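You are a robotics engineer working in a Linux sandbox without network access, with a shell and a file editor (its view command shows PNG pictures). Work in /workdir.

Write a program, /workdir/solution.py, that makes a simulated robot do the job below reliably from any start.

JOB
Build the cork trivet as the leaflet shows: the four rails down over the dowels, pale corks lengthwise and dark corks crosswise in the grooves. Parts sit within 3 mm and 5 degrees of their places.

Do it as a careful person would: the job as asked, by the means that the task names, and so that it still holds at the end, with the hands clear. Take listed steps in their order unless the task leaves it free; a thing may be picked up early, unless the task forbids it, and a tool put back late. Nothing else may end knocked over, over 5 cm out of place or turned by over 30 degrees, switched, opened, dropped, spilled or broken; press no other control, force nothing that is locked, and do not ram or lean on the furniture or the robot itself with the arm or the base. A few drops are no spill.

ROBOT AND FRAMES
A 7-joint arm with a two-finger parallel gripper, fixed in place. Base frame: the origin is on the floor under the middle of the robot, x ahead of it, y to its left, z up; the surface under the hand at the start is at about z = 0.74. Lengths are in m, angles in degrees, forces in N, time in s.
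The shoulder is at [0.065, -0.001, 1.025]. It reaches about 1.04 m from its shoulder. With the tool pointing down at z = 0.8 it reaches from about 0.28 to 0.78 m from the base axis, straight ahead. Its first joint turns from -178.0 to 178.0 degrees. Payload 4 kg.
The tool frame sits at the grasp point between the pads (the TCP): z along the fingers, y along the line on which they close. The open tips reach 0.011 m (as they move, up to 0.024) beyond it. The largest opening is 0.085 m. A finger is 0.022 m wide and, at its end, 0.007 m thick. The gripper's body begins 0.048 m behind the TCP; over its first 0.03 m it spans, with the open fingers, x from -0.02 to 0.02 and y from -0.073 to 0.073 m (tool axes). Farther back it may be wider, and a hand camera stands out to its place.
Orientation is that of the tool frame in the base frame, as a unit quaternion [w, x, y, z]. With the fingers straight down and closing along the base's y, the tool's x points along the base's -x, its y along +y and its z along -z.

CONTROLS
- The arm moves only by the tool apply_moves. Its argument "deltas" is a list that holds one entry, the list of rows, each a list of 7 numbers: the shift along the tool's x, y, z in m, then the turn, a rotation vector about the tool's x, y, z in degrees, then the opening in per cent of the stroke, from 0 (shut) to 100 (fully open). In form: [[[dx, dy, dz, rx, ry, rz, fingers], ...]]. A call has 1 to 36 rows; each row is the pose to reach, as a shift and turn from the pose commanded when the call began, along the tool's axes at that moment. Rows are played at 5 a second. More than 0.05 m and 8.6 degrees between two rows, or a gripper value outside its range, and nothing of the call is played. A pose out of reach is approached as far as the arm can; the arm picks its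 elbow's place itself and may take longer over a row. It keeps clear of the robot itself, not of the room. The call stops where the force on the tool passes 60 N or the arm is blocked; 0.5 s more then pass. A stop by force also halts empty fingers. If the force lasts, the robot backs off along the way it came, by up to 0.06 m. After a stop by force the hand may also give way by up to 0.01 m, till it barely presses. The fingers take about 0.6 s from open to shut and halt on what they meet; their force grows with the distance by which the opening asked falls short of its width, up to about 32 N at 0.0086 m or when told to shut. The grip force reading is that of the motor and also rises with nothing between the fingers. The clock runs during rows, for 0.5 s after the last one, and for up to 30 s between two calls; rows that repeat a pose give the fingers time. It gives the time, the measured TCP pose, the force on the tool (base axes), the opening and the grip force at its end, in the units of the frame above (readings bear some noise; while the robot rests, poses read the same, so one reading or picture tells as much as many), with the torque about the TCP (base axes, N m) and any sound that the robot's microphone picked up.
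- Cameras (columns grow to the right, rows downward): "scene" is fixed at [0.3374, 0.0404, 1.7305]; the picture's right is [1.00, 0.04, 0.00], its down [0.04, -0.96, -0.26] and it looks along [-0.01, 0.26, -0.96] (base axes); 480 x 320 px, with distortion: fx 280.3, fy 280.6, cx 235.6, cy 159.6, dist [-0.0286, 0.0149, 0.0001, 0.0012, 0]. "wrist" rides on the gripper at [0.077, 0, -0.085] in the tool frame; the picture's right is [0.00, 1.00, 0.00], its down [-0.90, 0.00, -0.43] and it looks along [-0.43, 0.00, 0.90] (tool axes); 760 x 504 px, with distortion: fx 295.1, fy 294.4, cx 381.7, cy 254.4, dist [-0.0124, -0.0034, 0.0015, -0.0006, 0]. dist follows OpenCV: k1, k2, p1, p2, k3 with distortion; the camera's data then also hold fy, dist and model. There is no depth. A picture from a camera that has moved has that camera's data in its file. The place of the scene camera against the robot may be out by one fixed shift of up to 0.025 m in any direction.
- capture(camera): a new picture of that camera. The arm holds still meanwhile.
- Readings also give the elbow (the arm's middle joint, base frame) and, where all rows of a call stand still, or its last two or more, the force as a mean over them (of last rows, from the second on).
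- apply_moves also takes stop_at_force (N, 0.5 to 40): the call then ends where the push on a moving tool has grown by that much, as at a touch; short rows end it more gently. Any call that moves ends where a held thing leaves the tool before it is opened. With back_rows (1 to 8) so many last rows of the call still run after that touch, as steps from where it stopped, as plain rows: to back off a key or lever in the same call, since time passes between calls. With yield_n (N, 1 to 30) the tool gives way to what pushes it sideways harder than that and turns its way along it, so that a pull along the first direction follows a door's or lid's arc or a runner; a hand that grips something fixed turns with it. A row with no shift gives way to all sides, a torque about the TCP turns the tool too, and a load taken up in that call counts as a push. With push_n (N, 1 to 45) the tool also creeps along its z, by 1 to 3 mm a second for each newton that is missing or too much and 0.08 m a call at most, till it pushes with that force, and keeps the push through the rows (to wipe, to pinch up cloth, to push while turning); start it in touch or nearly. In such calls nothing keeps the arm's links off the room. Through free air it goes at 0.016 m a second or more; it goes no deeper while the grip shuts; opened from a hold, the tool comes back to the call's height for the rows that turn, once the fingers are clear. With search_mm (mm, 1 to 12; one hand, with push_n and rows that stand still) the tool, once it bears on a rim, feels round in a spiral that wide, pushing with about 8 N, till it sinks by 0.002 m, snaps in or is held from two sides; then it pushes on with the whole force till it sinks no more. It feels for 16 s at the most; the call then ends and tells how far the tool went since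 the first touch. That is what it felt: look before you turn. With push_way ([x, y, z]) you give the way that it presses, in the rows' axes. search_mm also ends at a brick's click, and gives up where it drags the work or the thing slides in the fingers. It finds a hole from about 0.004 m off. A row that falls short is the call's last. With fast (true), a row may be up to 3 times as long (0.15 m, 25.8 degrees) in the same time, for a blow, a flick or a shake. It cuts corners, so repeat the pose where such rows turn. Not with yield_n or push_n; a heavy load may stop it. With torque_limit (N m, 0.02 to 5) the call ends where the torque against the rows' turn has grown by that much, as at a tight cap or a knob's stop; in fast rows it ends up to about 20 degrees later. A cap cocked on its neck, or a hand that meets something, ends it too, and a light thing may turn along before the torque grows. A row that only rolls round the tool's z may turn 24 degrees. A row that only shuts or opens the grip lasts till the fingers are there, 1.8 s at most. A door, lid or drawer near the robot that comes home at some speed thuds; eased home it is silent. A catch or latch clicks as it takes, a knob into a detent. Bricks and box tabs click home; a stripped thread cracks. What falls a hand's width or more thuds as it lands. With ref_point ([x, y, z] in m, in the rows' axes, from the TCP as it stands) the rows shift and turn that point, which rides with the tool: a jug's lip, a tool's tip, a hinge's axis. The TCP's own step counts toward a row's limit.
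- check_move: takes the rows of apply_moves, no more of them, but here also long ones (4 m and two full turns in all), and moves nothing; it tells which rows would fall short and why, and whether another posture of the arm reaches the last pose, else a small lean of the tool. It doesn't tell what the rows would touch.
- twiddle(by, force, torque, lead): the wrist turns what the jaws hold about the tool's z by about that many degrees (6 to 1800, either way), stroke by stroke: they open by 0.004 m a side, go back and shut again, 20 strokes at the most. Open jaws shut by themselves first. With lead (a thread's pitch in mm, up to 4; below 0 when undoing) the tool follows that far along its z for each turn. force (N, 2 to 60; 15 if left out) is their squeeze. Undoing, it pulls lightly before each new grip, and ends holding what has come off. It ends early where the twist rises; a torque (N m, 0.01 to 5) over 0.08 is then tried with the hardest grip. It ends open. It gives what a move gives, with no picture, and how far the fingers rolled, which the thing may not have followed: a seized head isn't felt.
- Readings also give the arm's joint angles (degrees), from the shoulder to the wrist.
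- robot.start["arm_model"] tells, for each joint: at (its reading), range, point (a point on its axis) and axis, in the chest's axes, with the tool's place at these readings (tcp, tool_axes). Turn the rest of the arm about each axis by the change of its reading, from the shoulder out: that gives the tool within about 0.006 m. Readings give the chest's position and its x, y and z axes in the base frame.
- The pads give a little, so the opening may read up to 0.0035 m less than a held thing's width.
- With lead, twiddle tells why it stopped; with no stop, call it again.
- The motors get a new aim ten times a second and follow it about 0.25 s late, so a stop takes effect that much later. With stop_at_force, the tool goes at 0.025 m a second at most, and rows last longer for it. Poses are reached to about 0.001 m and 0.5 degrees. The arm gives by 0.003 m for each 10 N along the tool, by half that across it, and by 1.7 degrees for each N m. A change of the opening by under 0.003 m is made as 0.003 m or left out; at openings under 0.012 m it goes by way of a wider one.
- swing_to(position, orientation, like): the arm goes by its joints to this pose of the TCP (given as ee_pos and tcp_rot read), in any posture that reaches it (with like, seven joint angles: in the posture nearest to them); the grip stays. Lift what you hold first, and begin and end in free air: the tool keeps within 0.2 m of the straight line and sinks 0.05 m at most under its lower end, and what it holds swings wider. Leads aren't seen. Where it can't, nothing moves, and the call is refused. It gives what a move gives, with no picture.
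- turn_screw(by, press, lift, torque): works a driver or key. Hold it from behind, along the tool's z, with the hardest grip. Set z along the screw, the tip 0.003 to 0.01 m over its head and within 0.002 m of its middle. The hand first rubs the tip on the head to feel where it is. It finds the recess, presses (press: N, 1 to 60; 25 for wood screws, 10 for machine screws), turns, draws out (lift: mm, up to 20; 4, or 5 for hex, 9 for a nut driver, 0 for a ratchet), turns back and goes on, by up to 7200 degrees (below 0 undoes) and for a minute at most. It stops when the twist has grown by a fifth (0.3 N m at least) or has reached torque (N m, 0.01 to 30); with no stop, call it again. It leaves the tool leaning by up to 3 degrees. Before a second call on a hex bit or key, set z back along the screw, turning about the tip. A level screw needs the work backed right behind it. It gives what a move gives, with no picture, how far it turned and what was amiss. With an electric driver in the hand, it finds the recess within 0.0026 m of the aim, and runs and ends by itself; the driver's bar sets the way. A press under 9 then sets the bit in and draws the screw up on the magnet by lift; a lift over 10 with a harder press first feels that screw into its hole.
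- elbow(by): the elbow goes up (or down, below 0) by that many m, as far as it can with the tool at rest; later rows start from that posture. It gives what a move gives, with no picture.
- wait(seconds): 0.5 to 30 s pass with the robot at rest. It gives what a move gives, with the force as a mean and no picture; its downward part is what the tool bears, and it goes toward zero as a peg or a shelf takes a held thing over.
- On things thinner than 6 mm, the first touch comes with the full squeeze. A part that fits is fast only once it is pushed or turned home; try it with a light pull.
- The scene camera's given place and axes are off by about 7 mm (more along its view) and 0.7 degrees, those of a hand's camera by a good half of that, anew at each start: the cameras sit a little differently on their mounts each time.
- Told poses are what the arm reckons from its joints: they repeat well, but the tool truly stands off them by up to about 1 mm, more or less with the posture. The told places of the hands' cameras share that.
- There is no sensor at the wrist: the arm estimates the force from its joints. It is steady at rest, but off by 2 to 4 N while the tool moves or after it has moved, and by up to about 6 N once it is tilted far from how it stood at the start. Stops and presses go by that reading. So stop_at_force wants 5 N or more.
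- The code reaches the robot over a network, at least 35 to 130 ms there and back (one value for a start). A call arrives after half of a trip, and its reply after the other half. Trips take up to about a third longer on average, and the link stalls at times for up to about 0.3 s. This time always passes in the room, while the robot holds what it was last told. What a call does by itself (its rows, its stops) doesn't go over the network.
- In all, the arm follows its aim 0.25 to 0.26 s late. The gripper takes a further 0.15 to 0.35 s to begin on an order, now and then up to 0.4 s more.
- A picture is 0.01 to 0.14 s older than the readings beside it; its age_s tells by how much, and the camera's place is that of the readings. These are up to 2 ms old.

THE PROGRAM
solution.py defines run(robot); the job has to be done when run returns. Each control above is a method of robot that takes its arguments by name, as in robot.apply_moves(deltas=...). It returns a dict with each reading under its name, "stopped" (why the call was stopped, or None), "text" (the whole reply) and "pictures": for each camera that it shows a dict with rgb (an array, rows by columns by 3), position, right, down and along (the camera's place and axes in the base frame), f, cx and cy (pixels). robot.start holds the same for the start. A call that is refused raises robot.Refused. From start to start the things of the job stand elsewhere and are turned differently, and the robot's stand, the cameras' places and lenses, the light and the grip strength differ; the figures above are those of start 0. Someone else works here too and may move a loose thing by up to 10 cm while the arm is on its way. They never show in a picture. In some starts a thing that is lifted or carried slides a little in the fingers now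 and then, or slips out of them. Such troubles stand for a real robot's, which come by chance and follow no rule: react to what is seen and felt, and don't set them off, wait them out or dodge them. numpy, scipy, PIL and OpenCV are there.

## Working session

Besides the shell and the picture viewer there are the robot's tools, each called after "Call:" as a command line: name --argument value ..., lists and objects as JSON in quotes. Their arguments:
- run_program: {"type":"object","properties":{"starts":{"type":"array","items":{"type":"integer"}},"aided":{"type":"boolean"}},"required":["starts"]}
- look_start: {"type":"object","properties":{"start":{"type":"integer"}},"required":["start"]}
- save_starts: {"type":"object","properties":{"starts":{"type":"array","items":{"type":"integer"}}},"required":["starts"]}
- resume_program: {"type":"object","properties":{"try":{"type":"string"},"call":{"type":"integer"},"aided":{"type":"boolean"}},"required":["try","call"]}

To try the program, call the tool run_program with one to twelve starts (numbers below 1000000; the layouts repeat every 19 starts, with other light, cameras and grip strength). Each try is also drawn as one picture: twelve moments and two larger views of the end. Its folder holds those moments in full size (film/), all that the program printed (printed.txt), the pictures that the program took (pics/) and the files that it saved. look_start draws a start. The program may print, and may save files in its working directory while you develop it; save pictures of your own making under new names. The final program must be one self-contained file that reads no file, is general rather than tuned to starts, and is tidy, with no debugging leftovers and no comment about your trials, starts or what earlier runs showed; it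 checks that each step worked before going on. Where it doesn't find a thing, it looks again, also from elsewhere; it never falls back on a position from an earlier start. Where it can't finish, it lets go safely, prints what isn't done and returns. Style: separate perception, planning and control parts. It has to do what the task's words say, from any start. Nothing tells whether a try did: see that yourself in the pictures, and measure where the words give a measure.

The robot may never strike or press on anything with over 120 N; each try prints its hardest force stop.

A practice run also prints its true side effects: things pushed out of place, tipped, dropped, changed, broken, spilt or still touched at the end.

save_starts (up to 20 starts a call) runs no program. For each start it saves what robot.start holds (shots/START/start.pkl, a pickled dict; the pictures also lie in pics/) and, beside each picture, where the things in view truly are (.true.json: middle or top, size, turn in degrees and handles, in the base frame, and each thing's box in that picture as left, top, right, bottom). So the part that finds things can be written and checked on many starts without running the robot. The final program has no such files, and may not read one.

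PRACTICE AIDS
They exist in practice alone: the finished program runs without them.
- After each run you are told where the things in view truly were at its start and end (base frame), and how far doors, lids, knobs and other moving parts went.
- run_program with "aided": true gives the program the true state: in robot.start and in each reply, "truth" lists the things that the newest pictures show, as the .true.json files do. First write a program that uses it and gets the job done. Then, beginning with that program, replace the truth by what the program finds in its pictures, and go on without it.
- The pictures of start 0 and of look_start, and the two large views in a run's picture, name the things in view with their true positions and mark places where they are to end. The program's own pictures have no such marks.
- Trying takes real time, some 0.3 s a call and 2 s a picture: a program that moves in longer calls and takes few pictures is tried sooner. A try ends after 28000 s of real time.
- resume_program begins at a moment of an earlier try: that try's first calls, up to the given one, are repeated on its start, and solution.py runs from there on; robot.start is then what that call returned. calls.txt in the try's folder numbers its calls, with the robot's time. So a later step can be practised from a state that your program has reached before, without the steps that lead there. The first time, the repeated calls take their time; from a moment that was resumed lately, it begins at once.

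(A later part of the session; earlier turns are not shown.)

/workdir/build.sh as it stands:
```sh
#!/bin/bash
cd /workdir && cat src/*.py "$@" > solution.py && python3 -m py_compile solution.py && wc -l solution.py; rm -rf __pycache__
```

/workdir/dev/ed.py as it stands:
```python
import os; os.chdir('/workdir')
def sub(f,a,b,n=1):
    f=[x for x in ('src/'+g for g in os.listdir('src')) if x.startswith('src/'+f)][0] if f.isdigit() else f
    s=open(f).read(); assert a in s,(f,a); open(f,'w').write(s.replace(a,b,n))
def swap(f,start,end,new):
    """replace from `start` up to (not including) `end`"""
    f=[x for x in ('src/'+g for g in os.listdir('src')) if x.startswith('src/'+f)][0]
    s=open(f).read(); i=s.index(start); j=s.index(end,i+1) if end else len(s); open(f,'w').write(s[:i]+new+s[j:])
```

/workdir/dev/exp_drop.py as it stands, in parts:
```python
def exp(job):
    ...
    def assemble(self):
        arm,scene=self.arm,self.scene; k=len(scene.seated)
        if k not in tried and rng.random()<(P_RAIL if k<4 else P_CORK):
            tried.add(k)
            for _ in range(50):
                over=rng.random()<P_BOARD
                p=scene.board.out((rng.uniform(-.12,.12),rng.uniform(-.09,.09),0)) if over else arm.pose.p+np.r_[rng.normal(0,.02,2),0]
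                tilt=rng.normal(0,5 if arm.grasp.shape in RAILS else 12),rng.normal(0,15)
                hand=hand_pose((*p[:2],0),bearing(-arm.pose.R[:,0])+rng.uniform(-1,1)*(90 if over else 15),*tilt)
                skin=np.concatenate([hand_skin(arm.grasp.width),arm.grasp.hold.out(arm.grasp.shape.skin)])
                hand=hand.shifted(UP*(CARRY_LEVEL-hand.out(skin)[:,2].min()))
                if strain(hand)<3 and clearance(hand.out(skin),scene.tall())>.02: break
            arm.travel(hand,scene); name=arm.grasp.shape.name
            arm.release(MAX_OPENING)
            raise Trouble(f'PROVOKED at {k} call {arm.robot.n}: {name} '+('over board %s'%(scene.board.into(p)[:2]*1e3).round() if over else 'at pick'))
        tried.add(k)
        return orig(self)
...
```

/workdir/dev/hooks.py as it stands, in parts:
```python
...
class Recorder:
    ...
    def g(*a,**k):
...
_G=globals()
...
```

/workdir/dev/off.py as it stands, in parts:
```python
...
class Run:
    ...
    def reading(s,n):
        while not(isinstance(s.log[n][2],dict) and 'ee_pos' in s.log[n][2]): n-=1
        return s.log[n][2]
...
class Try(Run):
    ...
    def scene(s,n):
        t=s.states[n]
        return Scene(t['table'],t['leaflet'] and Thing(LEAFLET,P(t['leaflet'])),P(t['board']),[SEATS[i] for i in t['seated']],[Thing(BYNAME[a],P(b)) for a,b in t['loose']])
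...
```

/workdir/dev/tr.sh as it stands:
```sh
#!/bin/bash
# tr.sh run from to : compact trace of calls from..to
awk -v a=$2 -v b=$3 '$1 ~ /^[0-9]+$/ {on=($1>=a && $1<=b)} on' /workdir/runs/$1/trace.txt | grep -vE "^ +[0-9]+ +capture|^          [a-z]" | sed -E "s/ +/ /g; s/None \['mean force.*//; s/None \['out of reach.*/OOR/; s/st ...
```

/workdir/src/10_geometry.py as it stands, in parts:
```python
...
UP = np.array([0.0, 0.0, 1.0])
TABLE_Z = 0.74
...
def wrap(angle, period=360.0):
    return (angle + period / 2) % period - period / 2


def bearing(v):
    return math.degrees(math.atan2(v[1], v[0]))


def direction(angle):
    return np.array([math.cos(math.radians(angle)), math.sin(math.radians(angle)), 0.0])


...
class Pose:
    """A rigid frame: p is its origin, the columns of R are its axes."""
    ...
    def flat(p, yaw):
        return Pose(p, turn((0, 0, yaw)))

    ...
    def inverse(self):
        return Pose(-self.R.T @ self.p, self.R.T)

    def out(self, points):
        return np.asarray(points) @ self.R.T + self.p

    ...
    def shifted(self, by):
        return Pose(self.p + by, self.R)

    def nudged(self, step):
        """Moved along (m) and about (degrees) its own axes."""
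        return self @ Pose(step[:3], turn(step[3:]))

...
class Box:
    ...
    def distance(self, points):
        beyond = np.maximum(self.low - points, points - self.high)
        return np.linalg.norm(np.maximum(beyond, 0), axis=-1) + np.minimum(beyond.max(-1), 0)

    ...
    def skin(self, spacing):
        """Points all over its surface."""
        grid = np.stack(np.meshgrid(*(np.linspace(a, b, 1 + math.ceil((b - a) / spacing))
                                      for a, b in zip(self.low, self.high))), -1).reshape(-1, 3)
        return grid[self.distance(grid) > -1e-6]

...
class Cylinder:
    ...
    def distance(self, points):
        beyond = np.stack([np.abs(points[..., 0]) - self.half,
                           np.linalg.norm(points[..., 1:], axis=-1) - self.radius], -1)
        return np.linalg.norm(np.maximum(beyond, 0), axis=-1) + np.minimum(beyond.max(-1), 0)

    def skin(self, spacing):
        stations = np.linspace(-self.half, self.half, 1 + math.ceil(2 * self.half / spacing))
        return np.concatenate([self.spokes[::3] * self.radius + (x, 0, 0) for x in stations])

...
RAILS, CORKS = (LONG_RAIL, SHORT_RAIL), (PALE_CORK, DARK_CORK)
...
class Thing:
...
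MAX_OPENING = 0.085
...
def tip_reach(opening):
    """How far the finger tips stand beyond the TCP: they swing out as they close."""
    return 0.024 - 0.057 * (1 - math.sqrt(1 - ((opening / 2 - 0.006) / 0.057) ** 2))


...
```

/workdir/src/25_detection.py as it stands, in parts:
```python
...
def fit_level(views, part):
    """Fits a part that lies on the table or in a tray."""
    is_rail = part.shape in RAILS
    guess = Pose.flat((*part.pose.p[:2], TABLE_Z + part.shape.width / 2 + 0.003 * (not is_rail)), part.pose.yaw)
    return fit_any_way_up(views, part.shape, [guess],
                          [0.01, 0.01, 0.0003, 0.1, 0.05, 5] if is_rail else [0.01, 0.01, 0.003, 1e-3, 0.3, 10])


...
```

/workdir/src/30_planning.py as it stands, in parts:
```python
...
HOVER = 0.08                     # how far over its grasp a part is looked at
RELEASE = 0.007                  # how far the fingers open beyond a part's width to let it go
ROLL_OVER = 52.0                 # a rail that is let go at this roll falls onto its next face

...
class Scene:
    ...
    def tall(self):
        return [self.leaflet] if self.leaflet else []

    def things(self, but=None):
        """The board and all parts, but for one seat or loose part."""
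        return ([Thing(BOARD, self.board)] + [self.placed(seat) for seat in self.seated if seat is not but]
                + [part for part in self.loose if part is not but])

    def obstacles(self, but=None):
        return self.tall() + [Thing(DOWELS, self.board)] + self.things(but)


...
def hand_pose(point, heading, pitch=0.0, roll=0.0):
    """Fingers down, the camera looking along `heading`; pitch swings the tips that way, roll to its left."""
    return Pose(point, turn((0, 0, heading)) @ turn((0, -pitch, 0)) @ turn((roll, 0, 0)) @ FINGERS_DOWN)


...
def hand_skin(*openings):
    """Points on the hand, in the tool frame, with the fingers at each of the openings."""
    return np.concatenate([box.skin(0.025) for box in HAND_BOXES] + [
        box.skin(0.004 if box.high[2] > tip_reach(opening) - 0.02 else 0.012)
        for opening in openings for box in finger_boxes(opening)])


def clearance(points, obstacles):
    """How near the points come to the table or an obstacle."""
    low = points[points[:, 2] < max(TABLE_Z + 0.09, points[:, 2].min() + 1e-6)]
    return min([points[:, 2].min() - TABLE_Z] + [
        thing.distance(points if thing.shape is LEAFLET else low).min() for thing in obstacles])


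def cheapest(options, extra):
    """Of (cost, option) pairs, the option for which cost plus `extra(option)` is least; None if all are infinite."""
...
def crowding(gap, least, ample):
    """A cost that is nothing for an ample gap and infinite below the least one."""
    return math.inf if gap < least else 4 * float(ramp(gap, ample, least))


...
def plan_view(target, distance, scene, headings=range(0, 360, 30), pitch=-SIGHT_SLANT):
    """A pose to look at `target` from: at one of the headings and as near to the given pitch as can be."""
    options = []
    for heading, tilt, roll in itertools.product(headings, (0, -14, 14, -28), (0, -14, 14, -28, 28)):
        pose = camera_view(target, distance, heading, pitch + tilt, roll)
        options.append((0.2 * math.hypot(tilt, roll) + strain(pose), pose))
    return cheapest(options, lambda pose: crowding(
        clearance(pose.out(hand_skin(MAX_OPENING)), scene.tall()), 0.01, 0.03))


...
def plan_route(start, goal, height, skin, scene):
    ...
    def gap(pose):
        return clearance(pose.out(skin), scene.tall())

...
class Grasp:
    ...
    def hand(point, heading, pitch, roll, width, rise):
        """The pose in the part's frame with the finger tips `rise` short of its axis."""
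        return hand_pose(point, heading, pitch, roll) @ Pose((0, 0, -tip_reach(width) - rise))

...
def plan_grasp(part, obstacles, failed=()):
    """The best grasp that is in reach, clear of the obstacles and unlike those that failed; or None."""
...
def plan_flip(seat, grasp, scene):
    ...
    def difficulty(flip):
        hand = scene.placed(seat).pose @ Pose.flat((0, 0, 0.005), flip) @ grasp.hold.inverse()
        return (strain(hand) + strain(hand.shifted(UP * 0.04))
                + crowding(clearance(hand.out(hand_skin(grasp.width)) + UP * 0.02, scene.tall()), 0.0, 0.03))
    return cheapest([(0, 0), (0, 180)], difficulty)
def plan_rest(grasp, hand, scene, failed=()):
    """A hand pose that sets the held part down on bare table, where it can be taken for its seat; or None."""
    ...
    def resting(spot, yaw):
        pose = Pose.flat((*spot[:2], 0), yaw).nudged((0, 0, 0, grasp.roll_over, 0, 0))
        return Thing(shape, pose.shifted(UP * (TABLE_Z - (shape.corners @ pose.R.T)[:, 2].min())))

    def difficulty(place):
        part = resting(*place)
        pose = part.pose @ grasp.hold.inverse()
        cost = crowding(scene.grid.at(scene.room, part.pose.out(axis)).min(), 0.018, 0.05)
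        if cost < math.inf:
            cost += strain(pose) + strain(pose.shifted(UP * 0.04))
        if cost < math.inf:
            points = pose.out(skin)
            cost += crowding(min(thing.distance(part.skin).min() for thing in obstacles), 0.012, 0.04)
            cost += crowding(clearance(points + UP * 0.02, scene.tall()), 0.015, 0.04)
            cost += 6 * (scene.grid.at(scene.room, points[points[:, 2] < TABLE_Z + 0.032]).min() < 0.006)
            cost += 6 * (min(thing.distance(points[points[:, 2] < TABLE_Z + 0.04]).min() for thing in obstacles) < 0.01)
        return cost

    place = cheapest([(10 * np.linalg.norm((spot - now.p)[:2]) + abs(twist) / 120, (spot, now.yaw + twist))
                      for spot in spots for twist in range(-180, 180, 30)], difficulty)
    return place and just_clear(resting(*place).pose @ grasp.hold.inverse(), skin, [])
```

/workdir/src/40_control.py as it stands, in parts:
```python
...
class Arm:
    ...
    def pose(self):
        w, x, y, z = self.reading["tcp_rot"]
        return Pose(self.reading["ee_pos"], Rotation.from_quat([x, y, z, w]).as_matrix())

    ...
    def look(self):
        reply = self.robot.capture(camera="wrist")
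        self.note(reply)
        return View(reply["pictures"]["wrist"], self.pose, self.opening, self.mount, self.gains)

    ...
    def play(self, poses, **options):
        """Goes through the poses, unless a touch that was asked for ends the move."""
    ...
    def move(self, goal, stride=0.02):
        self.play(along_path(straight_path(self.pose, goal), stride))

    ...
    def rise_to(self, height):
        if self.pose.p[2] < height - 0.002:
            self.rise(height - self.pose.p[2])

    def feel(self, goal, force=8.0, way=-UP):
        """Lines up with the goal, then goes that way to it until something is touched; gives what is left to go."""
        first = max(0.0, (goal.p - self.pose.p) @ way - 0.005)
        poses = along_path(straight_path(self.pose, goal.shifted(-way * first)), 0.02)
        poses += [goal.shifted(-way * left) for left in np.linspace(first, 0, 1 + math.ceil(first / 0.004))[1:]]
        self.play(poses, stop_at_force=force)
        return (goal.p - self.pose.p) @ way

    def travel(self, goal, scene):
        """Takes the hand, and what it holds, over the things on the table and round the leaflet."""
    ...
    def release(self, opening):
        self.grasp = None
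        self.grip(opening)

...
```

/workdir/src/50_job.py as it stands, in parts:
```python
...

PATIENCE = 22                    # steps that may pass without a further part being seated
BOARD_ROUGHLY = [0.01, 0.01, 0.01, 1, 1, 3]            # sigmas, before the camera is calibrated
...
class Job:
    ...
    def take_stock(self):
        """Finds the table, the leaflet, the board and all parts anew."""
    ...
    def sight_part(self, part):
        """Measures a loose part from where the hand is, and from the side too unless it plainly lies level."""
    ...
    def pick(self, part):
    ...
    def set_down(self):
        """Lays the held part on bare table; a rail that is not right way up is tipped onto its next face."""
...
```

```bash
cd /workdir && dev/tr.sh 013_start3 80 336 | grep -E 'choose_part|fit_level|fit_propped|find_strays|plan_rest|!! (fetch|set_down|assemble|take_stock)|> set_down|> assemble' | cut -c1-150
```

```text
 100 find_strays long rail | long rail [0.5289,-0.0803,0.7645] -23 up[-0.05,1.0,-0.03] 
 100 choose_part long rail [0.5289,-0.0803,0.7645] -23 up[-0.05,1.0,-0.03] 
 102 fit_level 0.40/0.25 long rail [0.5256,-0.0788,0.748] -23 up[-0.0,-1.0,0.0] 
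 104 fit_level 0.30/0.11 long rail [0.5305,-0.0813,0.7481] -23 up[0.0,-0.0,1.0] 
 104 fit_propped 0.90/0.80 long rail [0.5284,-0.0804,0.7647] -24 up[-0.03,1.0,0.04] 
 109 > set_down
 109 plan_rest ([0.3341,0.482,0.7738],'lean',[-42.0,-31.0,0.0],'tw -43') 
 114 choose_part long rail [0.2415,-0.0067,0.748] 100 up[-0.0,0.0,1.0] 
 116 fit_level 0.98/0.77 long rail [0.2417,-0.0067,0.7478] 100 up[-0.0,0.0,1.0] 
 121 > set_down
 121 plan_rest ([0.3869,0.0682,0.772],'lean',[-16.0,-3.0,0.0],'tw -16') 
 125 choose_part long rail [0.3797,0.0598,0.748] -170 up[-0.0,0.0,1.0] 
 127 fit_level 0.99/0.68 long rail [0.3789,0.0592,0.748] -170 up[-0.0,-0.0,1.0] 
 132 > assemble
 144 choose_part long rail [0.335,0.4659,0.748] 36 up[0.0,0.0,1.0] 
 146 fit_level 0.00/0.00 long rail [0.335,0.4659,0.748] 36 up[0.0,0.0,1.0] 
 148 fit_level 0.06/0.34 long rail [0.3378,0.4623,0.748] 37 up[0.0,-1.0,-0.0] 
 148 fit_propped 0.15/0.55 long rail [0.3384,0.4602,0.7469] 36 up[-0.0,-1.0,-0.0] 
 148 !! fetch the long rail is not where it was seen
 167 choose_part long rail [0.3422,0.4533,0.748] 36 up[-0.0,1.0,-0.0] 
 169 fit_level 0.97/0.50 long rail [0.343,0.4537,0.7479] 36 up[0.0,1.0,0.0] 
 171 fit_level 0.79/0.72 long rail [0.343,0.4537,0.7474] 36 up[0.0,1.0,0.0] 
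 171 fit_propped 0.81/0.92 long rail [0.3431,0.4536,0.7468] 36 up[0.0,1.0,0.01] 
 176 > set_down
 176 plan_rest ([0.3341,0.482,0.7738],'lean',[-42.0,-31.0,0.0],'tw -43') 
 180 choose_part long rail [0.3347,0.4669,0.748] 36 up[0.0,0.0,1.0] 
 182 fit_level 0.04/0.54 long rail [0.337,0.4639,0.7479] 38 up[0.0,-1.0,0.0] 
 184 fit_level 0.08/0.26 long rail [0.336,0.4662,0.748] 39 up[0.0,-1.0,-0.0] 
 184 fit_propped 0.13/0.56 long rail [0.3382,0.4622,0.7468] 36 up[-0.0,-1.0,-0.02] 
 184 !! fetch the long rail is not where it was seen
 201 choose_part long rail [0.3422,0.4556,0.748] 37 up[0.0,1.0,0.0] 
 203 fit_level 0.97/0.75 long rail [0.3426,0.4559,0.7479] 36 up[0.0,1.0,0.0] 
 208 > set_down
 208 plan_rest ([0.3341,0.482,0.7738],'lean',[-42.0,-31.0,0.0],'tw -43') 
 212 choose_part long rail [0.3356,0.4669,0.748] 36 up[0.0,0.0,1.0] 
 214 fit_level 0.15/0.62 long rail [0.3384,0.4625,0.7479] 36 up[0.0,-1.0,-0.0] 
 216 fit_level 0.08/0.26 long rail [0.3358,0.4672,0.748] 39 up[0.0,-1.0,0.0] 
 216 fit_propped 0.12/0.47 long rail [0.3385,0.4625,0.747] 36 up[0.0,-1.0,-0.01] 
 216 !! fetch the long rail is not where it was seen
 233 choose_part long rail [0.3436,0.4567,0.748] 36 up[-0.0,1.0,0.0] 
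 235 fit_level 0.98/0.79 long rail [0.343,0.4558,0.7479] 36 up[0.0,1.0,-0.0] 
 240 > set_down
 240 plan_rest ([0.3343,0.4821,0.7738],'lean',[-42.0,-30.0,0.0],'tw -43') 
 244 choose_part long rail [0.3349,0.4667,0.748] 36 up[0.0,0.0,1.0] 
 246 fit_level 0.15/0.67 long rail [0.3374,0.4628,0.7479] 37 up[0.0,-1.0,0.0] 
 248 fit_level 0.12/0.45 long rail [0.3374,0.4627,0.7478] 37 up[0.0,-1.0,0.0] 
 248 fit_propped 0.25/0.25 long rail [0.3493,0.4731,0.7705] 38 up[0.02,0.98,0.18] 
 248 !! fetch the long rail is not where it was seen
 267 choose_part long rail [0.3415,0.456,0.7479] 37 up[-0.0,1.0,-0.0] 
 269 fit_level 0.97/0.44 long rail [0.3423,0.4564,0.7479] 37 up[0.0,1.0,0.0] 
 271 fit_level 0.78/0.65 long rail [0.3422,0.4563,0.7474] 37 up[0.0,1.0,0.0] 
 271 fit_propped 0.79/0.90 long rail [0.3423,0.4562,0.7469] 37 up[0.0,1.0,0.01] 
 276 > set_down
 276 plan_rest ([0.3138,0.4869,0.7738],'lean',[-42.0,-31.0,0.0],'tw -44') 
 280 choose_part long rail [0.3357,0.487,0.748] 37 up[0.0,0.0,1.0] 
 282 fit_level 0.15/0.50 long rail [0.3401,0.4824,0.748] 36 up[-0.0,-1.0,-0.0] 
 284 fit_level 0.09/0.29 long rail [0.3372,0.4859,0.748] 39 up[0.0,-1.0,0.0] 
 284 fit_propped 0.32/0.55 long rail [0.3429,0.4787,0.754] 38 up[0.07,1.0,-0.02] 
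 284 !! fetch the long rail is not where it was seen
 301 choose_part long rail [0.3435,0.4752,0.748] 37 up[0.0,1.0,-0.0] 
 303 fit_level 0.97/0.50 long rail [0.3441,0.4754,0.7479] 36 up[0.0,1.0,0.0] 
 305 fit_level 0.82/0.73 long rail [0.3442,0.4755,0.7473] 36 up[0.0,1.0,0.0] 
 305 fit_propped 0.83/0.90 long rail [0.3442,0.4754,0.7467] 36 up[-0.0,1.0,0.01] 
 310 > set_down
 310 plan_rest ([0.3501,0.4938,0.7738],'lean',[-42.0,-31.0,0.0],'tw -42') 
 314 choose_part long rail [0.3362,0.4653,0.748] 37 up[0.0,0.0,1.0] 
 317 fit_level 0.00/0.00 long rail [0.3362,0.4653,0.748] 37 up[0.0,0.0,1.0] 
 319 fit_level 0.06/0.40 long rail [0.3388,0.4628,0.748] 35 up[-0.0,-1.0,0.0] 
 319 fit_propped 0.25/0.28 long rail [0.3302,0.4525,0.7696] 36 up[-0.04,0.97,0.22] 
 319 !! fetch the long rail is not where it was seen
```

```bash
cd /workdir && cat > dev/exp_tip.py <<'EOF'


def exp(job):
    job.take_stock(); arm,scene=job.arm,job.scene
    rails=[p for p in scene.loose if p.shape in RAILS and (g:=plan_grasp(p,scene.obstacles(but=p))) and g.final]
    rails=[max((p for p in rails if p.shape is s),key=lambda p:min(o.distance(p.skin).min() for o in scene.obstacles(but=p)),default=None) for s in RAILS]
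    for part in filter(None,rails):
        heading=bearing(-plan_grasp(part,scene.obstacles(but=part)).hand.R[:,0]); arm.order=0.034
        arm.travel(hand_pose(part.pose.p+UP*0.1,heading),scene); job.sight_part(part)
        for h,side in ((0.012,1),(0.012,1),(0.012,-1),(0.012,-1),(0.010,-1),(0.010,-1),(0.010,1),(0.010,1),(0.0135,1),(0.0135,-1)):
            heading+=wrap(part.pose.yaw-heading,180); way=side*direction(heading+90)
            pivot=np.r_[part.pose.p[:2],TABLE_Z]+way*0.008
            def at(a,b): return hand_pose(pivot+way*(a+0.017)+UP*(b+tip_reach(0.034)),heading)
            arm.move(at(-0.021,0.04)); arm.feel(at(-0.021,h))
            arc=[at(-0.016*math.cos(t)+h*math.sin(t),0.016*math.sin(t)+h*math.cos(t)) for t in np.radians(np.arange(0,71,10))]
            arm.play([at(-0.018,h)]+arc)
            arm.move(hand_pose(part.pose.p+UP*0.1+way*0.016,heading))
            v=[arm.look()]; old=part.pose
            f=max((fit_level(v,Thing(part.shape,old.shifted(way*d))) for d in (0.016,0.008,0.024,0,0.032)),key=lambda f:f.support)
            part.pose=f.pose
            print(part.shape.name,h,side,'moved %.1f'%((f.pose.p-old.p)@way*1e3),'yaw %.1f'%wrap(f.pose.yaw-old.yaw,180),'z axis',np.round([f.pose.R[:,2]@direction(heading+90),f.pose.R[2,2]],1),'%.2f'%f.support)
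EOF
./build.sh dev/hooks.py dev/exp_tip.py
```

```text
1757 solution.py
```

Call:
run_program --starts '[1]' --aided true

```text
start 1: the program ran to its end; ended at 235 s after 142 calls; force stops 0; side effects: none; picture: runs/014_start1/film.png
truly, at the start (base frame, m): trivet board middle [0.341, 0.436, 0.752], turned -35.0 degrees; pale trivet cork middle [0.094, 0.651, 0.756], turned 68.0 degrees; pale trivet cork middle [0.112, 0.705, 0.756], turned 71.0 degrees; pale trivet cork middle [0.13, 0.759, 0.756], turned 74.0 degrees; pale trivet cork middle [0.174, 0.624, 0.756], turned 68.0 degrees; pale trivet cork middle [0.193, 0.678, 0.756], turned 71.0 degrees; pale trivet cork middle [0.211, 0.732, 0.756], turned 74.0 degrees; dark trivet cork middle [0.573, 0.262, 0.756], turned 140.0 degrees; dark trivet cork middle [0.619, 0.227, 0.756], turned 143.0 degrees; dark trivet cork middle [0.664, 0.193, 0.756], turned 146.0 degrees; dark trivet cork middle [0.625, 0.329, 0.756], turned 140.0 degrees; dark trivet cork middle [0.67, 0.295, 0.756], turned 143.0 degrees; dark trivet cork middle [0.716, 0.26, 0.756], turned 146.0 degrees; long frame rail middle [0.232, 0.334, 0.748], turned -49.0 degrees; long frame rail middle [0.482, 0.345, 0.748], turned 60.0 degrees; short frame rail middle [0.412, 0.626, 0.748], turned -33.0 degrees
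truly, at the end (base frame, m): trivet board middle [0.341, 0.436, 0.752], turned -35.0 degrees; pale trivet cork middle [0.094, 0.651, 0.756], turned 68.0 degrees; pale trivet cork middle [0.112, 0.705, 0.756], turned 71.0 degrees; pale trivet cork middle [0.13, 0.759, 0.756], turned 74.0 degrees; pale trivet cork middle [0.174, 0.624, 0.756], turned 68.0 degrees; pale trivet cork middle [0.193, 0.678, 0.756], turned 71.0 degrees; pale trivet cork middle [0.211, 0.732, 0.756], turned 74.0 degrees; dark trivet cork middle [0.573, 0.262, 0.756], turned 140.0 degrees; dark trivet cork middle [0.619, 0.227, 0.756], turned 143.0 degrees; dark trivet cork middle [0.664, 0.193, 0.756], turned 146.0 degrees; dark trivet cork middle [0.625, 0.329, 0.756], turned 140.0 degrees; dark trivet cork middle [0.67, 0.295, 0.756], turned 143.0 degrees; dark trivet cork middle [0.716, 0.26, 0.756], turned 146.0 degrees; long frame rail middle [0.237, 0.339, 0.748], turned -49.0 degrees; long frame rail middle [0.482, 0.345, 0.748], turned 60.0 degrees; short frame rail middle [0.412, 0.626, 0.748], turned -33.0 degrees
long rail 0.012 1 moved 1.8 yaw 0.0 z axis [-0.  1.] 0.96
long rail 0.012 1 moved 2.3 yaw -0.0 z axis [-0.  1.] 0.98
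long rail 0.012 -1 moved 0.7 yaw -0.1 z axis [-0.  1.] 0.98
long rail 0.012 -1 moved 0.1 yaw 0.1 z axis [-0.  1.] 0.96
long rail 0.01 -1 moved 2.1 yaw 0.0 z axis [-0.  1.] 0.98
long rail 0.01 -1 moved 1.9 yaw 0.1 z axis [-0.  1.] 0.98
long rail 0.01 1 moved 3.6 yaw 0.1 z axis [-0.  1.] 0.95
long rail 0.01 1 moved 3.8 yaw 0.1 z axis [-0.  1.] 0.93
long rail 0.0135 1 moved 1.2 yaw -0.0 z axis [-0.  1.] 0.98
long rail 0.0135 -1 moved 0.6 yaw -0.0 z axis [-0.  1.] 0.95
short rail 0.012 1 moved 1.0 yaw 0.3 z axis [-0.  1.] 0.98
short rail 0.012 1 moved 1.0 yaw 0.1 z axis [-0.  1.] 0.95
short rail 0.012 -1 moved 2.7 yaw -0.1 z axis [-0.  1.] 0.98
short rail 0.012 -1 moved 1.4 yaw 0.1 z axis [-0.  1.] 0.98
short rail 0.01 -1 moved 3.6 yaw 0.2 z axis [0. 1.] 0.96
short rail 0.01 -1 moved 2.9 yaw 0.1 z axis [-0.  1.] 0.99
short rail 0.01 1 moved 1.4 yaw 0.1 z axis [-0.  1.] 0.97
short rail 0.01 1 moved 1.8 yaw -0.1 z axis [-0.  1.] 0.99
short rail 0.0135 1 moved -0.1 yaw -0.0 z axis [-0.  1.] 0.95
short rail 0.0135 -1 moved 0.8 yaw 0.4 z axis [-0.  1.] 0.95
```

```bash
cd /workdir && cat > dev/exp_tip.py <<'EOF'


def exp(job):
    global just_clear
    job.take_stock(); arm,scene=job.arm,job.scene
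    rails=[p for p in scene.loose if p.shape in RAILS and (g:=plan_grasp(p,scene.obstacles(but=p))) and g.final]
    rails=[max((p for p in rails if p.shape is s),key=lambda p:min(o.distance(p.skin).min() for o in scene.obstacles(but=p)),default=None) for s in RAILS]
    just_clear=lambda hand,skin,obs: hand
    for part in filter(None,rails):
        for roll,dz,gap in ((52,-.003,.005),(52,0,.005),(52,.001,.005),(52,.002,.005),(56,0,.005),(56,.001,.005),(56,.002,.005),(52,0.001,.007)):
            g=plan_grasp(part,scene.obstacles(but=part)); arm.order=g.opening; arm.travel(g.hand.shifted(UP*HOVER),scene); job.sight_part(part)
            real=upright
            _G['upright']=lambda p: (90,real(p)[1])
            before=part.pose.R[2].copy(); job.pick(part); _G['upright']=real
            grasp=arm.grasp; grasp.roll_over=np.sign(grasp.roll_over)*roll
            hand=plan_rest(grasp,arm.pose,scene)
            arm.travel(hand.shifted(UP*0.03),scene); left=arm.feel(hand.shifted(UP*dz)); lying=arm.pose@grasp.hold; F=arm.reading['ft_force']; st=arm.reading['stopped']
            arm.release(grasp.width+gap); F2=arm.reading['ft_force']; op=arm.opening
            arm.move(arm.pose.nudged((0,0,-0.03,0,0,0)),0.01)
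            way=-np.sign(grasp.roll_over)*direction(lying.yaw+90)
            part=Thing(part.shape,Pose.flat((*(lying.p+way*0.008)[:2],TABLE_Z+.008),lying.yaw)); scene.loose.append(part)
            g=plan_grasp(part,scene.obstacles(but=part)); arm.order=g.opening; arm.travel(g.hand.shifted(UP*HOVER),scene)
            v=[arm.look()]; old=part.pose
            f=max((fit_level(v,Thing(part.shape,old.shifted(way*d))) for d in (0,0.008,-0.008,-0.016,-.024)),key=lambda f:f.support)
            part.pose=f.pose
            print(part.shape.name,roll,dz,gap,'edge %.1f'%((Thing(part.shape,lying).skin[:,2].min()-TABLE_Z)*1e3),bool(st),'Fz',F[2],F2[2],op,'off %.1f'%((f.pose.p-old.p)@way*1e3),'yaw %.1f'%wrap(f.pose.yaw-old.yaw,180),'upz %.0f -> %.0f'%(before[2],f.pose.R[2,2]),'%.2f'%f.support)
EOF
./build.sh dev/hooks.py dev/exp_tip.py
```

```text
1762 solution.py
```

Call:
run_program --starts '[1]'

```text
start 1: the program crashed; ended at 78 s after 43 calls; force stops 0; side effects: none; picture: runs/015_start1/film.png
truly, at the start (base frame, m): trivet board middle [0.341, 0.436, 0.752], turned -35.0 degrees; pale trivet cork middle [0.094, 0.651, 0.756], turned 68.0 degrees; pale trivet cork middle [0.112, 0.705, 0.756], turned 71.0 degrees; pale trivet cork middle [0.13, 0.759, 0.756], turned 74.0 degrees; pale trivet cork middle [0.174, 0.624, 0.756], turned 68.0 degrees; pale trivet cork middle [0.193, 0.678, 0.756], turned 71.0 degrees; pale trivet cork middle [0.211, 0.732, 0.756], turned 74.0 degrees; dark trivet cork middle [0.573, 0.262, 0.756], turned 140.0 degrees; dark trivet cork middle [0.619, 0.227, 0.756], turned 143.0 degrees; dark trivet cork middle [0.664, 0.193, 0.756], turned 146.0 degrees; dark trivet cork middle [0.625, 0.329,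 0.756], turned 140.0 degrees; dark trivet cork middle [0.67, 0.295, 0.756], turned 143.0 degrees; dark trivet cork middle [0.716, 0.26, 0.756], turned 146.0 degrees; long frame rail middle [0.232, 0.334, 0.748], turned -49.0 degrees; long frame rail middle [0.482, 0.345, 0.748], turned 60.0 degrees; short frame rail middle [0.412, 0.626, 0.748], turned -33.0 degrees
truly, at the end (base frame, m): trivet board middle [0.341, 0.436, 0.752], turned -35.0 degrees; pale trivet cork middle [0.094, 0.651, 0.756], turned 68.0 degrees; pale trivet cork middle [0.112, 0.705, 0.756], turned 71.0 degrees; pale trivet cork middle [0.13, 0.759, 0.756], turned 74.0 degrees; pale trivet cork middle [0.174, 0.624, 0.756], turned 68.0 degrees; pale trivet cork middle [0.193, 0.678, 0.756], turned 71.0 degrees; pale trivet cork middle [0.211, 0.732, 0.756], turned 74.0 degrees; dark trivet cork middle [0.625, 0.329, 0.756], turned 140.0 degrees; dark trivet cork middle [0.67, 0.295, 0.756], turned 143.0 degrees; dark trivet cork middle [0.716, 0.26, 0.756], turned 146.0 degrees; long frame rail middle [0.22, 0.404, 0.748], turned -45.0 degrees; long frame rail middle [0.482, 0.345, 0.748], turned 60.0 degrees; short frame rail middle [0.412, 0.626, 0.748], turned -33.0 degrees; short frame rail middle [0.483, 0.152, 0.748], turned -51.0 degrees; blue seconds tray middle [0.152, 0.691, 0.746], turned -19.0 degrees; white seconds tray middle [0.644, 0.261, 0.746], turned -37.0 degrees
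Traceback (most recent call last):
  File "solution.py", line 1735, in run
    robot.job=Job(robot); exp(robot.job) if 'exp' in _G else robot.job.run()
                          ~~~^^^^^^^^^^^
  File "solution.py", line 1750, in exp
    before=part.pose.R[2].copy(); job.pick(part); _G['upright']=real
                                  ~~~~~~~~^^^^^^
  File "solution.py", line 1705, in g
    try: r=f(*a,**k)
           ~^^^^^^^^
  File "solution.py", line 1577, in pick
    raise Trouble(f"the fingers did not close on the {part.shape.name} as planned")
<run_path>.Trouble: the fingers did not close on the long rail as planned
```

```bash
cd /workdir && dev/tr.sh 015_start1 36 50 | cut -c1-160 | tail -42
```

```text
 36 mv 17 t=68 [0.3087,0.3874,0.8613] j [46,28,-16,111,16,31,-16] g 0.0853 F [0.2,-0.7,0.5]
 37 fit_board 0.97/0.96 [0.2,-0.4,-0.03,-0.02,-0.02,-0.04] 
 37 plan_grasp ([0.48,0.157,0.773],'lean',[0.0,-0.0,0.0],'tw -72',0.034,True,float64(0.0)) 
 37 plan_grasp ([0.4858,0.3518,0.7729],'lean',[-0.0,-0.0,0.0],'tw 21',0.034,True,float64(0.0)) 
 37 plan_grasp ([0.2259,0.3398,0.7729],'lean',[-0.0,0.0,0.0],'tw 67',0.034,True,float64(0.0)) 
 37 plan_grasp ([0.4121,0.6206,0.7727],'lean',[7.0,-4.0,0.0],'tw 86',0.034,False,float64(-0.0)) 
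 37 plan_grasp ([0.2259,0.3398,0.7729],'lean',[-0.0,0.0,0.0],'tw 67',0.034,True,float64(0.0)) 
 38 mv 12 t=71 [0.2251,0.3395,0.8529] j [36,31,-39,114,28,44,39] g 0.0344 F [-0.4,-0.3,-0.7]
 38 > sight_part
 39 fit_level 0.99/0.82 long rail [0.2317,0.3331,0.748] 131 up[0.0,0.0,1.0] 
 39 > pick
 39 plan_grasp ([0.2264,0.3393,0.7749],'lean',[-0.0,0.0,0.0],'tw 67',0.034,False,float64(52.0)) 
 40 mv 3 t=73 [0.2269,0.34,0.8044] j [40,36,-34,117,34,36,34] g 0.0344 F [-0.7,0.8,-0.9]
 41 mv 8 t=75 [0.2263,0.3391,0.7752] j [42,40,-30,118,38,31,31] g 0.0344 F [-0.4,0.1,-1.0]
 41 feel left 0.0003 
 42 mv 1 t=76 [0.2264,0.3391,0.7753] j [42,40,-30,118,38,31,31] g 0.0 F [-0.3,0.0,-0.9] 
 43 mv 1 t=78 [0.2264,0.3391,0.7753] j [42,40,-30,118,38,31,31] g 0.034 F [-0.3,0.0,-0.9] 
 43 !! pick the fingers did not close on the long rail as planned
```

```bash
cd /workdir && cat > dev/exp_tip.py <<'EOF'


def exp(job):
    global just_clear
    job.take_stock(); arm,scene=job.arm,job.scene
    just_clear=lambda hand,skin,obs: hand
    real=upright
    for shape in RAILS:
        part=None
        for roll,dz,gap in ((52,-.003,.005),(52,0,.005),(52,.001,.005),(52,.002,.005),(56,0,.005),(56,.001,.005),(56,.002,.005),(52,0.001,.007),(52,0,.005)):
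          try:
            part=part or min((p for p in scene.loose if p.shape is shape),key=lambda p:abs(np.linalg.norm(p.pose.p[:2])-.5))
            g=plan_grasp(part,scene.obstacles(but=part)); arm.order=g.opening; arm.travel(g.hand.shifted(UP*HOVER),scene); job.sight_part(part)
            _G['upright']=lambda p: (90,real(p)[1])
            before=part.pose.R[2].copy(); job.pick(part); _G['upright']=real
            grasp=arm.grasp; grasp.roll_over=np.sign(grasp.roll_over)*roll
            hand=plan_rest(grasp,arm.pose,scene)
            arm.travel(hand.shifted(UP*0.03),scene); left=arm.feel(hand.shifted(UP*dz)); lying=arm.pose@grasp.hold; F=arm.reading['ft_force']; st=arm.reading['stopped']
            arm.release(grasp.width+gap); F2=arm.reading['ft_force']; op=arm.opening
            arm.move(arm.pose.nudged((0,0,-0.03,0,0,0)),0.01)
            way=-np.sign(grasp.roll_over)*direction(lying.yaw+90)
            part=Thing(part.shape,Pose.flat((*(lying.p+way*0.008)[:2],TABLE_Z+.008),lying.yaw)); scene.loose.append(part)
            g=plan_grasp(part,scene.obstacles(but=part)); arm.order=g.opening; arm.travel(g.hand.shifted(UP*HOVER),scene)
            v=[arm.look()]; old=part.pose
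            f=max((fit_level(v,Thing(part.shape,old.shifted(way*d))) for d in (0,0.008,-0.008,-0.016,-.024)),key=lambda f:f.support)
            part.pose=f.pose
            print(part.shape.name,roll,dz,gap,'edge %.1f'%((Thing(part.shape,lying).skin[:,2].min()-TABLE_Z)*1e3),bool(st),'Fz',F[2],F2[2],op,'off %.1f'%((f.pose.p-old.p)@way*1e3),'yaw %.1f'%wrap(f.pose.yaw-old.yaw,180),'upz %.0f -> %.0f'%(before[2],f.pose.R[2,2]),'%.2f'%f.support)
          except Trouble as e:
            print('trouble',e); _G['upright']=real; part=None; arm.rise_to(TABLE_Z+.08); job.take_stock()
EOF
./build.sh dev/hooks.py dev/exp_tip.py
```

```text
1765 solution.py
```

Call:
run_program --starts '[1]' --aided true

```text
start 1: the program crashed; ended at 162 s after 96 calls; force stops 0; side effects: trivet long1 is still touched; picture: runs/016_start1/film.png
truly, at the start (base frame, m): trivet board middle [0.341, 0.436, 0.752], turned -35.0 degrees; pale trivet cork middle [0.094, 0.651, 0.756], turned 68.0 degrees; pale trivet cork middle [0.112, 0.705, 0.756], turned 71.0 degrees; pale trivet cork middle [0.13, 0.759, 0.756], turned 74.0 degrees; pale trivet cork middle [0.174, 0.624, 0.756], turned 68.0 degrees; pale trivet cork middle [0.193, 0.678, 0.756], turned 71.0 degrees; pale trivet cork middle [0.211, 0.732, 0.756], turned 74.0 degrees; dark trivet cork middle [0.573, 0.262, 0.756], turned 140.0 degrees; dark trivet cork middle [0.619, 0.227, 0.756], turned 143.0 degrees; dark trivet cork middle [0.664, 0.193, 0.756], turned 146.0 degrees; dark trivet cork middle [0.625, 0.329, 0.756], turned 140.0 degrees; dark trivet cork middle [0.67, 0.295, 0.756], turned 143.0 degrees; dark trivet cork middle [0.716, 0.26, 0.756], turned 146.0 degrees; long frame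 rail middle [0.232, 0.334, 0.748], turned -49.0 degrees; long frame rail middle [0.482, 0.345, 0.748], turned 60.0 degrees; short frame rail middle [0.412, 0.626, 0.748], turned -33.0 degrees
truly, at the end (base frame, m): trivet board middle [0.341, 0.436, 0.752], turned -35.0 degrees; pale trivet cork middle [0.094, 0.651, 0.756], turned 68.0 degrees; pale trivet cork middle [0.112, 0.705, 0.756], turned 71.0 degrees; pale trivet cork middle [0.13, 0.759, 0.756], turned 74.0 degrees; pale trivet cork middle [0.174, 0.624, 0.756], turned 68.0 degrees; pale trivet cork middle [0.193, 0.678, 0.756], turned 71.0 degrees; pale trivet cork middle [0.211, 0.732, 0.756], turned 74.0 degrees; dark trivet cork middle [0.573, 0.262, 0.756], turned 140.0 degrees; dark trivet cork middle [0.619, 0.227, 0.756], turned 143.0 degrees; dark trivet cork middle [0.664, 0.193, 0.756], turned 146.0 degrees; dark trivet cork middle [0.625, 0.329, 0.756], turned 140.0 degrees; long frame rail middle [0.232, 0.334, 0.748], turned -49.0 degrees; long frame rail middle [0.435, 0.289, 0.779], turned 31.0 degrees; short frame rail middle [0.412, 0.626, 0.748], turned -33.0 degrees; short frame rail middle [0.483, 0.152, 0.748], turned -51.0 degrees; white seconds tray middle [0.644, 0.261, 0.746], turned -37.0 degrees
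long rail 52 -0.003 0.005 edge 0.4 False Fz 4.0 -1.1 0.0208 off 1.6 yaw 0.3 upz 1 -> -0 0.85
long rail 52 0 0.005 edge 0.1 False Fz -0.2 -1.3 0.0208 off -0.2 yaw 0.3 upz 0 -> -1 0.98
long rail 52 0.001 0.005 edge 0.3 False Fz -1.7 -1.8 0.0208 off 2.4 yaw 0.4 upz -1 -> -0 0.88
long rail 52 0.002 0.005 edge 1.3 False Fz -2.9 -2.7 0.0208 off -17.2 yaw 0.3 upz -0 -> 0 0.87
Traceback (most recent call last):
  File "solution.py", line 1735, in run
    robot.job=Job(robot); exp(robot.job) if 'exp' in _G else robot.job.run()
                          ~~~^^^^^^^^^^^
  File "solution.py", line 1754, in exp
    arm.travel(hand.shifted(UP*0.03),scene); left=arm.feel(hand.shifted(UP*dz)); lying=arm.pose@grasp.hold; F=arm.reading['ft_force']; st=arm.reading['stopped']
               ^^^^^^^^^^^^
AttributeError: 'NoneType' object has no attribute 'shifted'
```

```bash
cd /workdir && cat > /tmp/e4.py <<'EOF'
exec(open('/workdir/dev/ed.py').read())
sub('30','''    def things(self, but=None):''','''    def leaflet_gap(self, points):
        return self.leaflet.distance(points).min() if self.leaflet else math.inf

    def things(self, but=None):''')
sub('30','''    return cheapest(options, lambda pose: crowding(
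        clearance(pose.out(hand_skin(MAX_OPENING)), scene.tall()), 0.01, 0.03))''',
'''    return cheapest(options, lambda pose: crowding(scene.leaflet_gap(pose.out(hand_skin(MAX_OPENING))), 0.01, 0.03))''')
sub('30','return clearance(pose.out(skin), scene.tall())','return scene.leaflet_gap(pose.out(skin))')
sub('30','crowding(clearance(hand.out(hand_skin(grasp.width)) + UP * 0.02, scene.tall()), 0.0, 0.03)','crowding(scene.leaflet_gap(hand.out(hand_skin(grasp.width))), 0.0, 0.03)')
sub('30','crowding(clearance(points + UP * 0.02, scene.tall()), 0.015, 0.04)','crowding(scene.leaflet_gap(points), 0.015, 0.04)')
sub('30','''    return place and just_clear(resting(*place).pose @ grasp.hold.inverse(), skin, [])
''','''    if place is None:
        return None
    hand = resting(*place).pose @ grasp.hold.inverse()
    return hand.shifted(-UP * 0.002) if grasp.roll_over else just_clear(hand, skin, [])
''')
sub('30','a rail that is let go at this roll falls onto its next face','a rail that is let go at this roll, its edge on the table, falls onto its next face')
sub('50','PATIENCE = 22 ','PATIENCE = 30 ')
EOF
python3 /tmp/e4.py && cat > dev/exp_tip.py <<'EOF'


def exp(job):
    job.take_stock(); arm,scene=job.arm,job.scene
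    real=upright
    for shape in RAILS:
        part=None
        for k in range(7):
          try:
            part=part or min((p for p in scene.loose if p.shape is shape),key=lambda p:abs(np.linalg.norm(p.pose.p[:2])-.5))
            g=plan_grasp(part,scene.obstacles(but=part)); arm.order=g.opening; arm.travel(g.hand.shifted(UP*HOVER),scene); job.sight_part(part)
            _G['upright']=lambda p: (90*(-1)**(k//2),real(p)[1])
            before=part.pose.R[2].copy(); job.pick(part); _G['upright']=real
            job.set_down(); part=scene.loose[-1]; F=arm.reading['ft_force']
            g=plan_grasp(part,scene.obstacles(but=part)); arm.order=g.opening; arm.travel(g.hand.shifted(UP*HOVER),scene)
            v=[arm.look()]; old=part.pose; way=old.R[:,1]
            f=max((fit_level(v,Thing(part.shape,old.shifted(way*d))) for d in (0,0.008,-0.008,-0.016,.016)),key=lambda f:f.support)
            part.pose=f.pose
            print(part.shape.name,'off %.1f'%((f.pose.p-old.p)@way*1e3),'yaw %.1f'%wrap(f.pose.yaw-old.yaw,180),'upz %.0f -> %.0f'%(before[2],f.pose.R[2,2]),'%.2f'%f.support)
          except Trouble as e:
            print('trouble',e); _G['upright']=real; part=None; arm.rise_to(TABLE_Z+.08); job.take_stock()
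EOF
./build.sh dev/hooks.py dev/exp_tip.py
```

```text
1762 solution.py
```

Call:
run_program --starts '[2]' --aided true

```text
start 2: the program crashed; ended at 60 s after 33 calls; force stops 0; side effects: none; picture: runs/017_start2/film.png
truly, at the start (base frame, m): trivet board middle [0.424, -0.135, 0.752], turned -81.0 degrees; pale trivet cork middle [0.373, 0.208, 0.756], turned 7.0 degrees; pale trivet cork middle [0.429, 0.218, 0.756], turned 10.0 degrees; pale trivet cork middle [0.486, 0.228, 0.756], turned 13.0 degrees; pale trivet cork middle [0.388, 0.125, 0.756], turned 7.0 degrees; pale trivet cork middle [0.444, 0.134, 0.756], turned 10.0 degrees; pale trivet cork middle [0.5, 0.144, 0.756], turned 13.0 degrees; dark trivet cork middle [0.373, -0.445, 0.756], turned 97.0 degrees; dark trivet cork middle [0.382, -0.501, 0.756], turned 100.0 degrees; dark trivet cork middle [0.392, -0.557, 0.756], turned 103.0 degrees; dark trivet cork middle [0.456, -0.431, 0.756], turned 97.0 degrees; dark trivet cork middle [0.466, -0.487, 0.756], turned 100.0 degrees; dark trivet cork middle [0.476, -0.543, 0.756], turned 103.0 degrees; long frame rail middle [0.278, -0.245, 0.748], turned 76.0 degrees; long frame rail middle [0.244, 0.038, 0.748], turned 103.0 degrees; short frame rail middle [0.462, 0.002, 0.748], turned -1.0 degrees
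truly, at the end (base frame, m): trivet board middle [0.4, -0.194, 0.752], turned -81.0 degrees; pale trivet cork middle [0.373, 0.208, 0.756], turned 7.0 degrees; pale trivet cork middle [0.429, 0.218, 0.756], turned 10.0 degrees; pale trivet cork middle [0.486, 0.228, 0.756], turned 13.0 degrees; pale trivet cork middle [0.388, 0.125, 0.756], turned 7.0 degrees; pale trivet cork middle [0.444, 0.134, 0.756], turned 10.0 degrees; pale trivet cork middle [0.5, 0.144, 0.756], turned 13.0 degrees; dark trivet cork middle [0.373, -0.445, 0.756], turned 97.0 degrees; dark trivet cork middle [0.382, -0.501, 0.756], turned 100.0 degrees; dark trivet cork middle [0.392, -0.557, 0.756], turned 103.0 degrees; dark trivet cork middle [0.456, -0.431, 0.756], turned 97.0 degrees; dark trivet cork middle [0.466, -0.487, 0.756], turned 100.0 degrees; dark trivet cork middle [0.476, -0.543, 0.756], turned 103.0 degrees; long frame rail middle [0.278, -0.245, 0.748], turned 76.0 degrees; long frame rail middle [0.244, 0.038, 0.748], turned 103.0 degrees; short frame rail middle [0.462, 0.002, 0.748], turned -1.0 degrees
Traceback (most recent call last):
  File "solution.py", line 1740, in run
    robot.job=Job(robot); exp(robot.job) if 'exp' in _G else robot.job.run()
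                          ~~~^^^^^^^^^^^
  File "solution.py", line 1745, in exp
    job.take_stock(); arm,scene=job.arm,job.scene
    ~~~~~~~~~~~~~~^^
  File "solution.py", line 1710, in g
    try: r=f(*a,**k)
           ~^^^^^^^^
  File "solution.py", line 1431, in take_stock
    self.calibrate()
    ~~~~~~~~~~~~~~^^
  File "solution.py", line 1710, in g
    try: r=f(*a,**k)
           ~^^^^^^^^
  File "solution.py", line 1459, in calibrate
    raise Trouble("the views of the board do not agree")
<run_path>.Trouble: the views of the board do not agree
```

```bash
cd /workdir && sed -i 's/^    job.take_stock(); arm,scene=job.arm,job.scene/    arm,scene=job.arm,job.scene\n    while job.stale:\n        with contextlib.suppress(Trouble): job.take_stock()/' dev/exp_tip.py && ./build.sh dev/hooks.py dev/exp_tip.py
```

```text
1764 solution.py
```

Call:
run_program --starts '[2]' --aided true

```text
start 2: the program ran to its end; ended at 454 s after 255 calls; force stops 0; side effects: none; picture: runs/018_start2/film.png
truly, at the start (base frame, m): trivet board middle [0.424, -0.135, 0.752], turned -81.0 degrees; pale trivet cork middle [0.373, 0.208, 0.756], turned 7.0 degrees; pale trivet cork middle [0.429, 0.218, 0.756], turned 10.0 degrees; pale trivet cork middle [0.486, 0.228, 0.756], turned 13.0 degrees; pale trivet cork middle [0.388, 0.125, 0.756], turned 7.0 degrees; pale trivet cork middle [0.444, 0.134, 0.756], turned 10.0 degrees; pale trivet cork middle [0.5, 0.144, 0.756], turned 13.0 degrees; dark trivet cork middle [0.373, -0.445, 0.756], turned 97.0 degrees; dark trivet cork middle [0.382, -0.501, 0.756], turned 100.0 degrees; dark trivet cork middle [0.392, -0.557, 0.756], turned 103.0 degrees; dark trivet cork middle [0.456, -0.431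, 0.756], turned 97.0 degrees; dark trivet cork middle [0.466, -0.487, 0.756], turned 100.0 degrees; dark trivet cork middle [0.476, -0.543, 0.756], turned 103.0 degrees; long frame rail middle [0.278, -0.245, 0.748], turned 76.0 degrees; long frame rail middle [0.244, 0.038, 0.748], turned 103.0 degrees; short frame rail middle [0.462, 0.002, 0.748], turned -1.0 degrees
truly, at the end (base frame, m): trivet board middle [0.466, -0.186, 0.752], turned -81.0 degrees; pale trivet cork middle [0.429, 0.218, 0.756], turned 10.0 degrees; pale trivet cork middle [0.486, 0.228, 0.756], turned 13.0 degrees; pale trivet cork middle [0.388, 0.125, 0.756], turned 7.0 degrees; pale trivet cork middle [0.444, 0.134, 0.756], turned 10.0 degrees; pale trivet cork middle [0.5, 0.144, 0.756], turned 13.0 degrees; dark trivet cork middle [0.373, -0.445, 0.756], turned 97.0 degrees; dark trivet cork middle [0.382, -0.501, 0.756], turned 100.0 degrees; dark trivet cork middle [0.392, -0.557, 0.756], turned 103.0 degrees; dark trivet cork middle [0.456, -0.431, 0.756], turned 97.0 degrees; dark trivet cork middle [0.466, -0.487, 0.756], turned 100.0 degrees; dark trivet cork middle [0.476, -0.543, 0.756], turned 103.0 degrees; long frame rail middle [0.315, -0.282, 0.748], turned 128.0 degrees; long frame rail middle [0.244, 0.038, 0.748], turned 103.0 degrees; short frame rail middle [0.599, 0.009, 0.748], turned 0.0 degrees; short frame rail middle [0.467, -0.317, 0.748], turned -177.0 degrees
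long rail off -0.3 yaw 0.8 upz 1 -> 0 0.85
long rail off 2.2 yaw 0.1 upz 0 -> -1 0.97
long rail off 0.1 yaw -0.2 upz -1 -> 0 0.86
long rail off 0.7 yaw -0.1 upz 0 -> 1 0.99
trouble the long rail slipped out of the fingers
long rail off -1.0 yaw -0.0 upz 0 -> 1 0.99
long rail off -2.2 yaw -0.4 upz 1 -> -0 0.97
short rail off -1.4 yaw 0.0 upz 1 -> -0 0.86
short rail off -1.2 yaw -0.0 upz -0 -> -1 1.00
short rail off 0.6 yaw -0.1 upz -1 -> -0 0.77
short rail off -2.2 yaw -0.3 upz -0 -> 1 0.99
short rail off -0.5 yaw 1.6 upz 1 -> -0 0.87
short rail off 0.1 yaw -0.0 upz 0 -> -1 0.96
short rail off -0.3 yaw -0.1 upz -1 -> -0 0.85
```

```bash
cd /workdir && sed -i 's/clearance(hand.out(skin),scene.tall())>.02/scene.leaflet_gap(hand.out(skin))>.02/' dev/exp_drop.py && ./build.sh dev/hooks.py dev/exp_drop.py
```

```text
1766 solution.py
```

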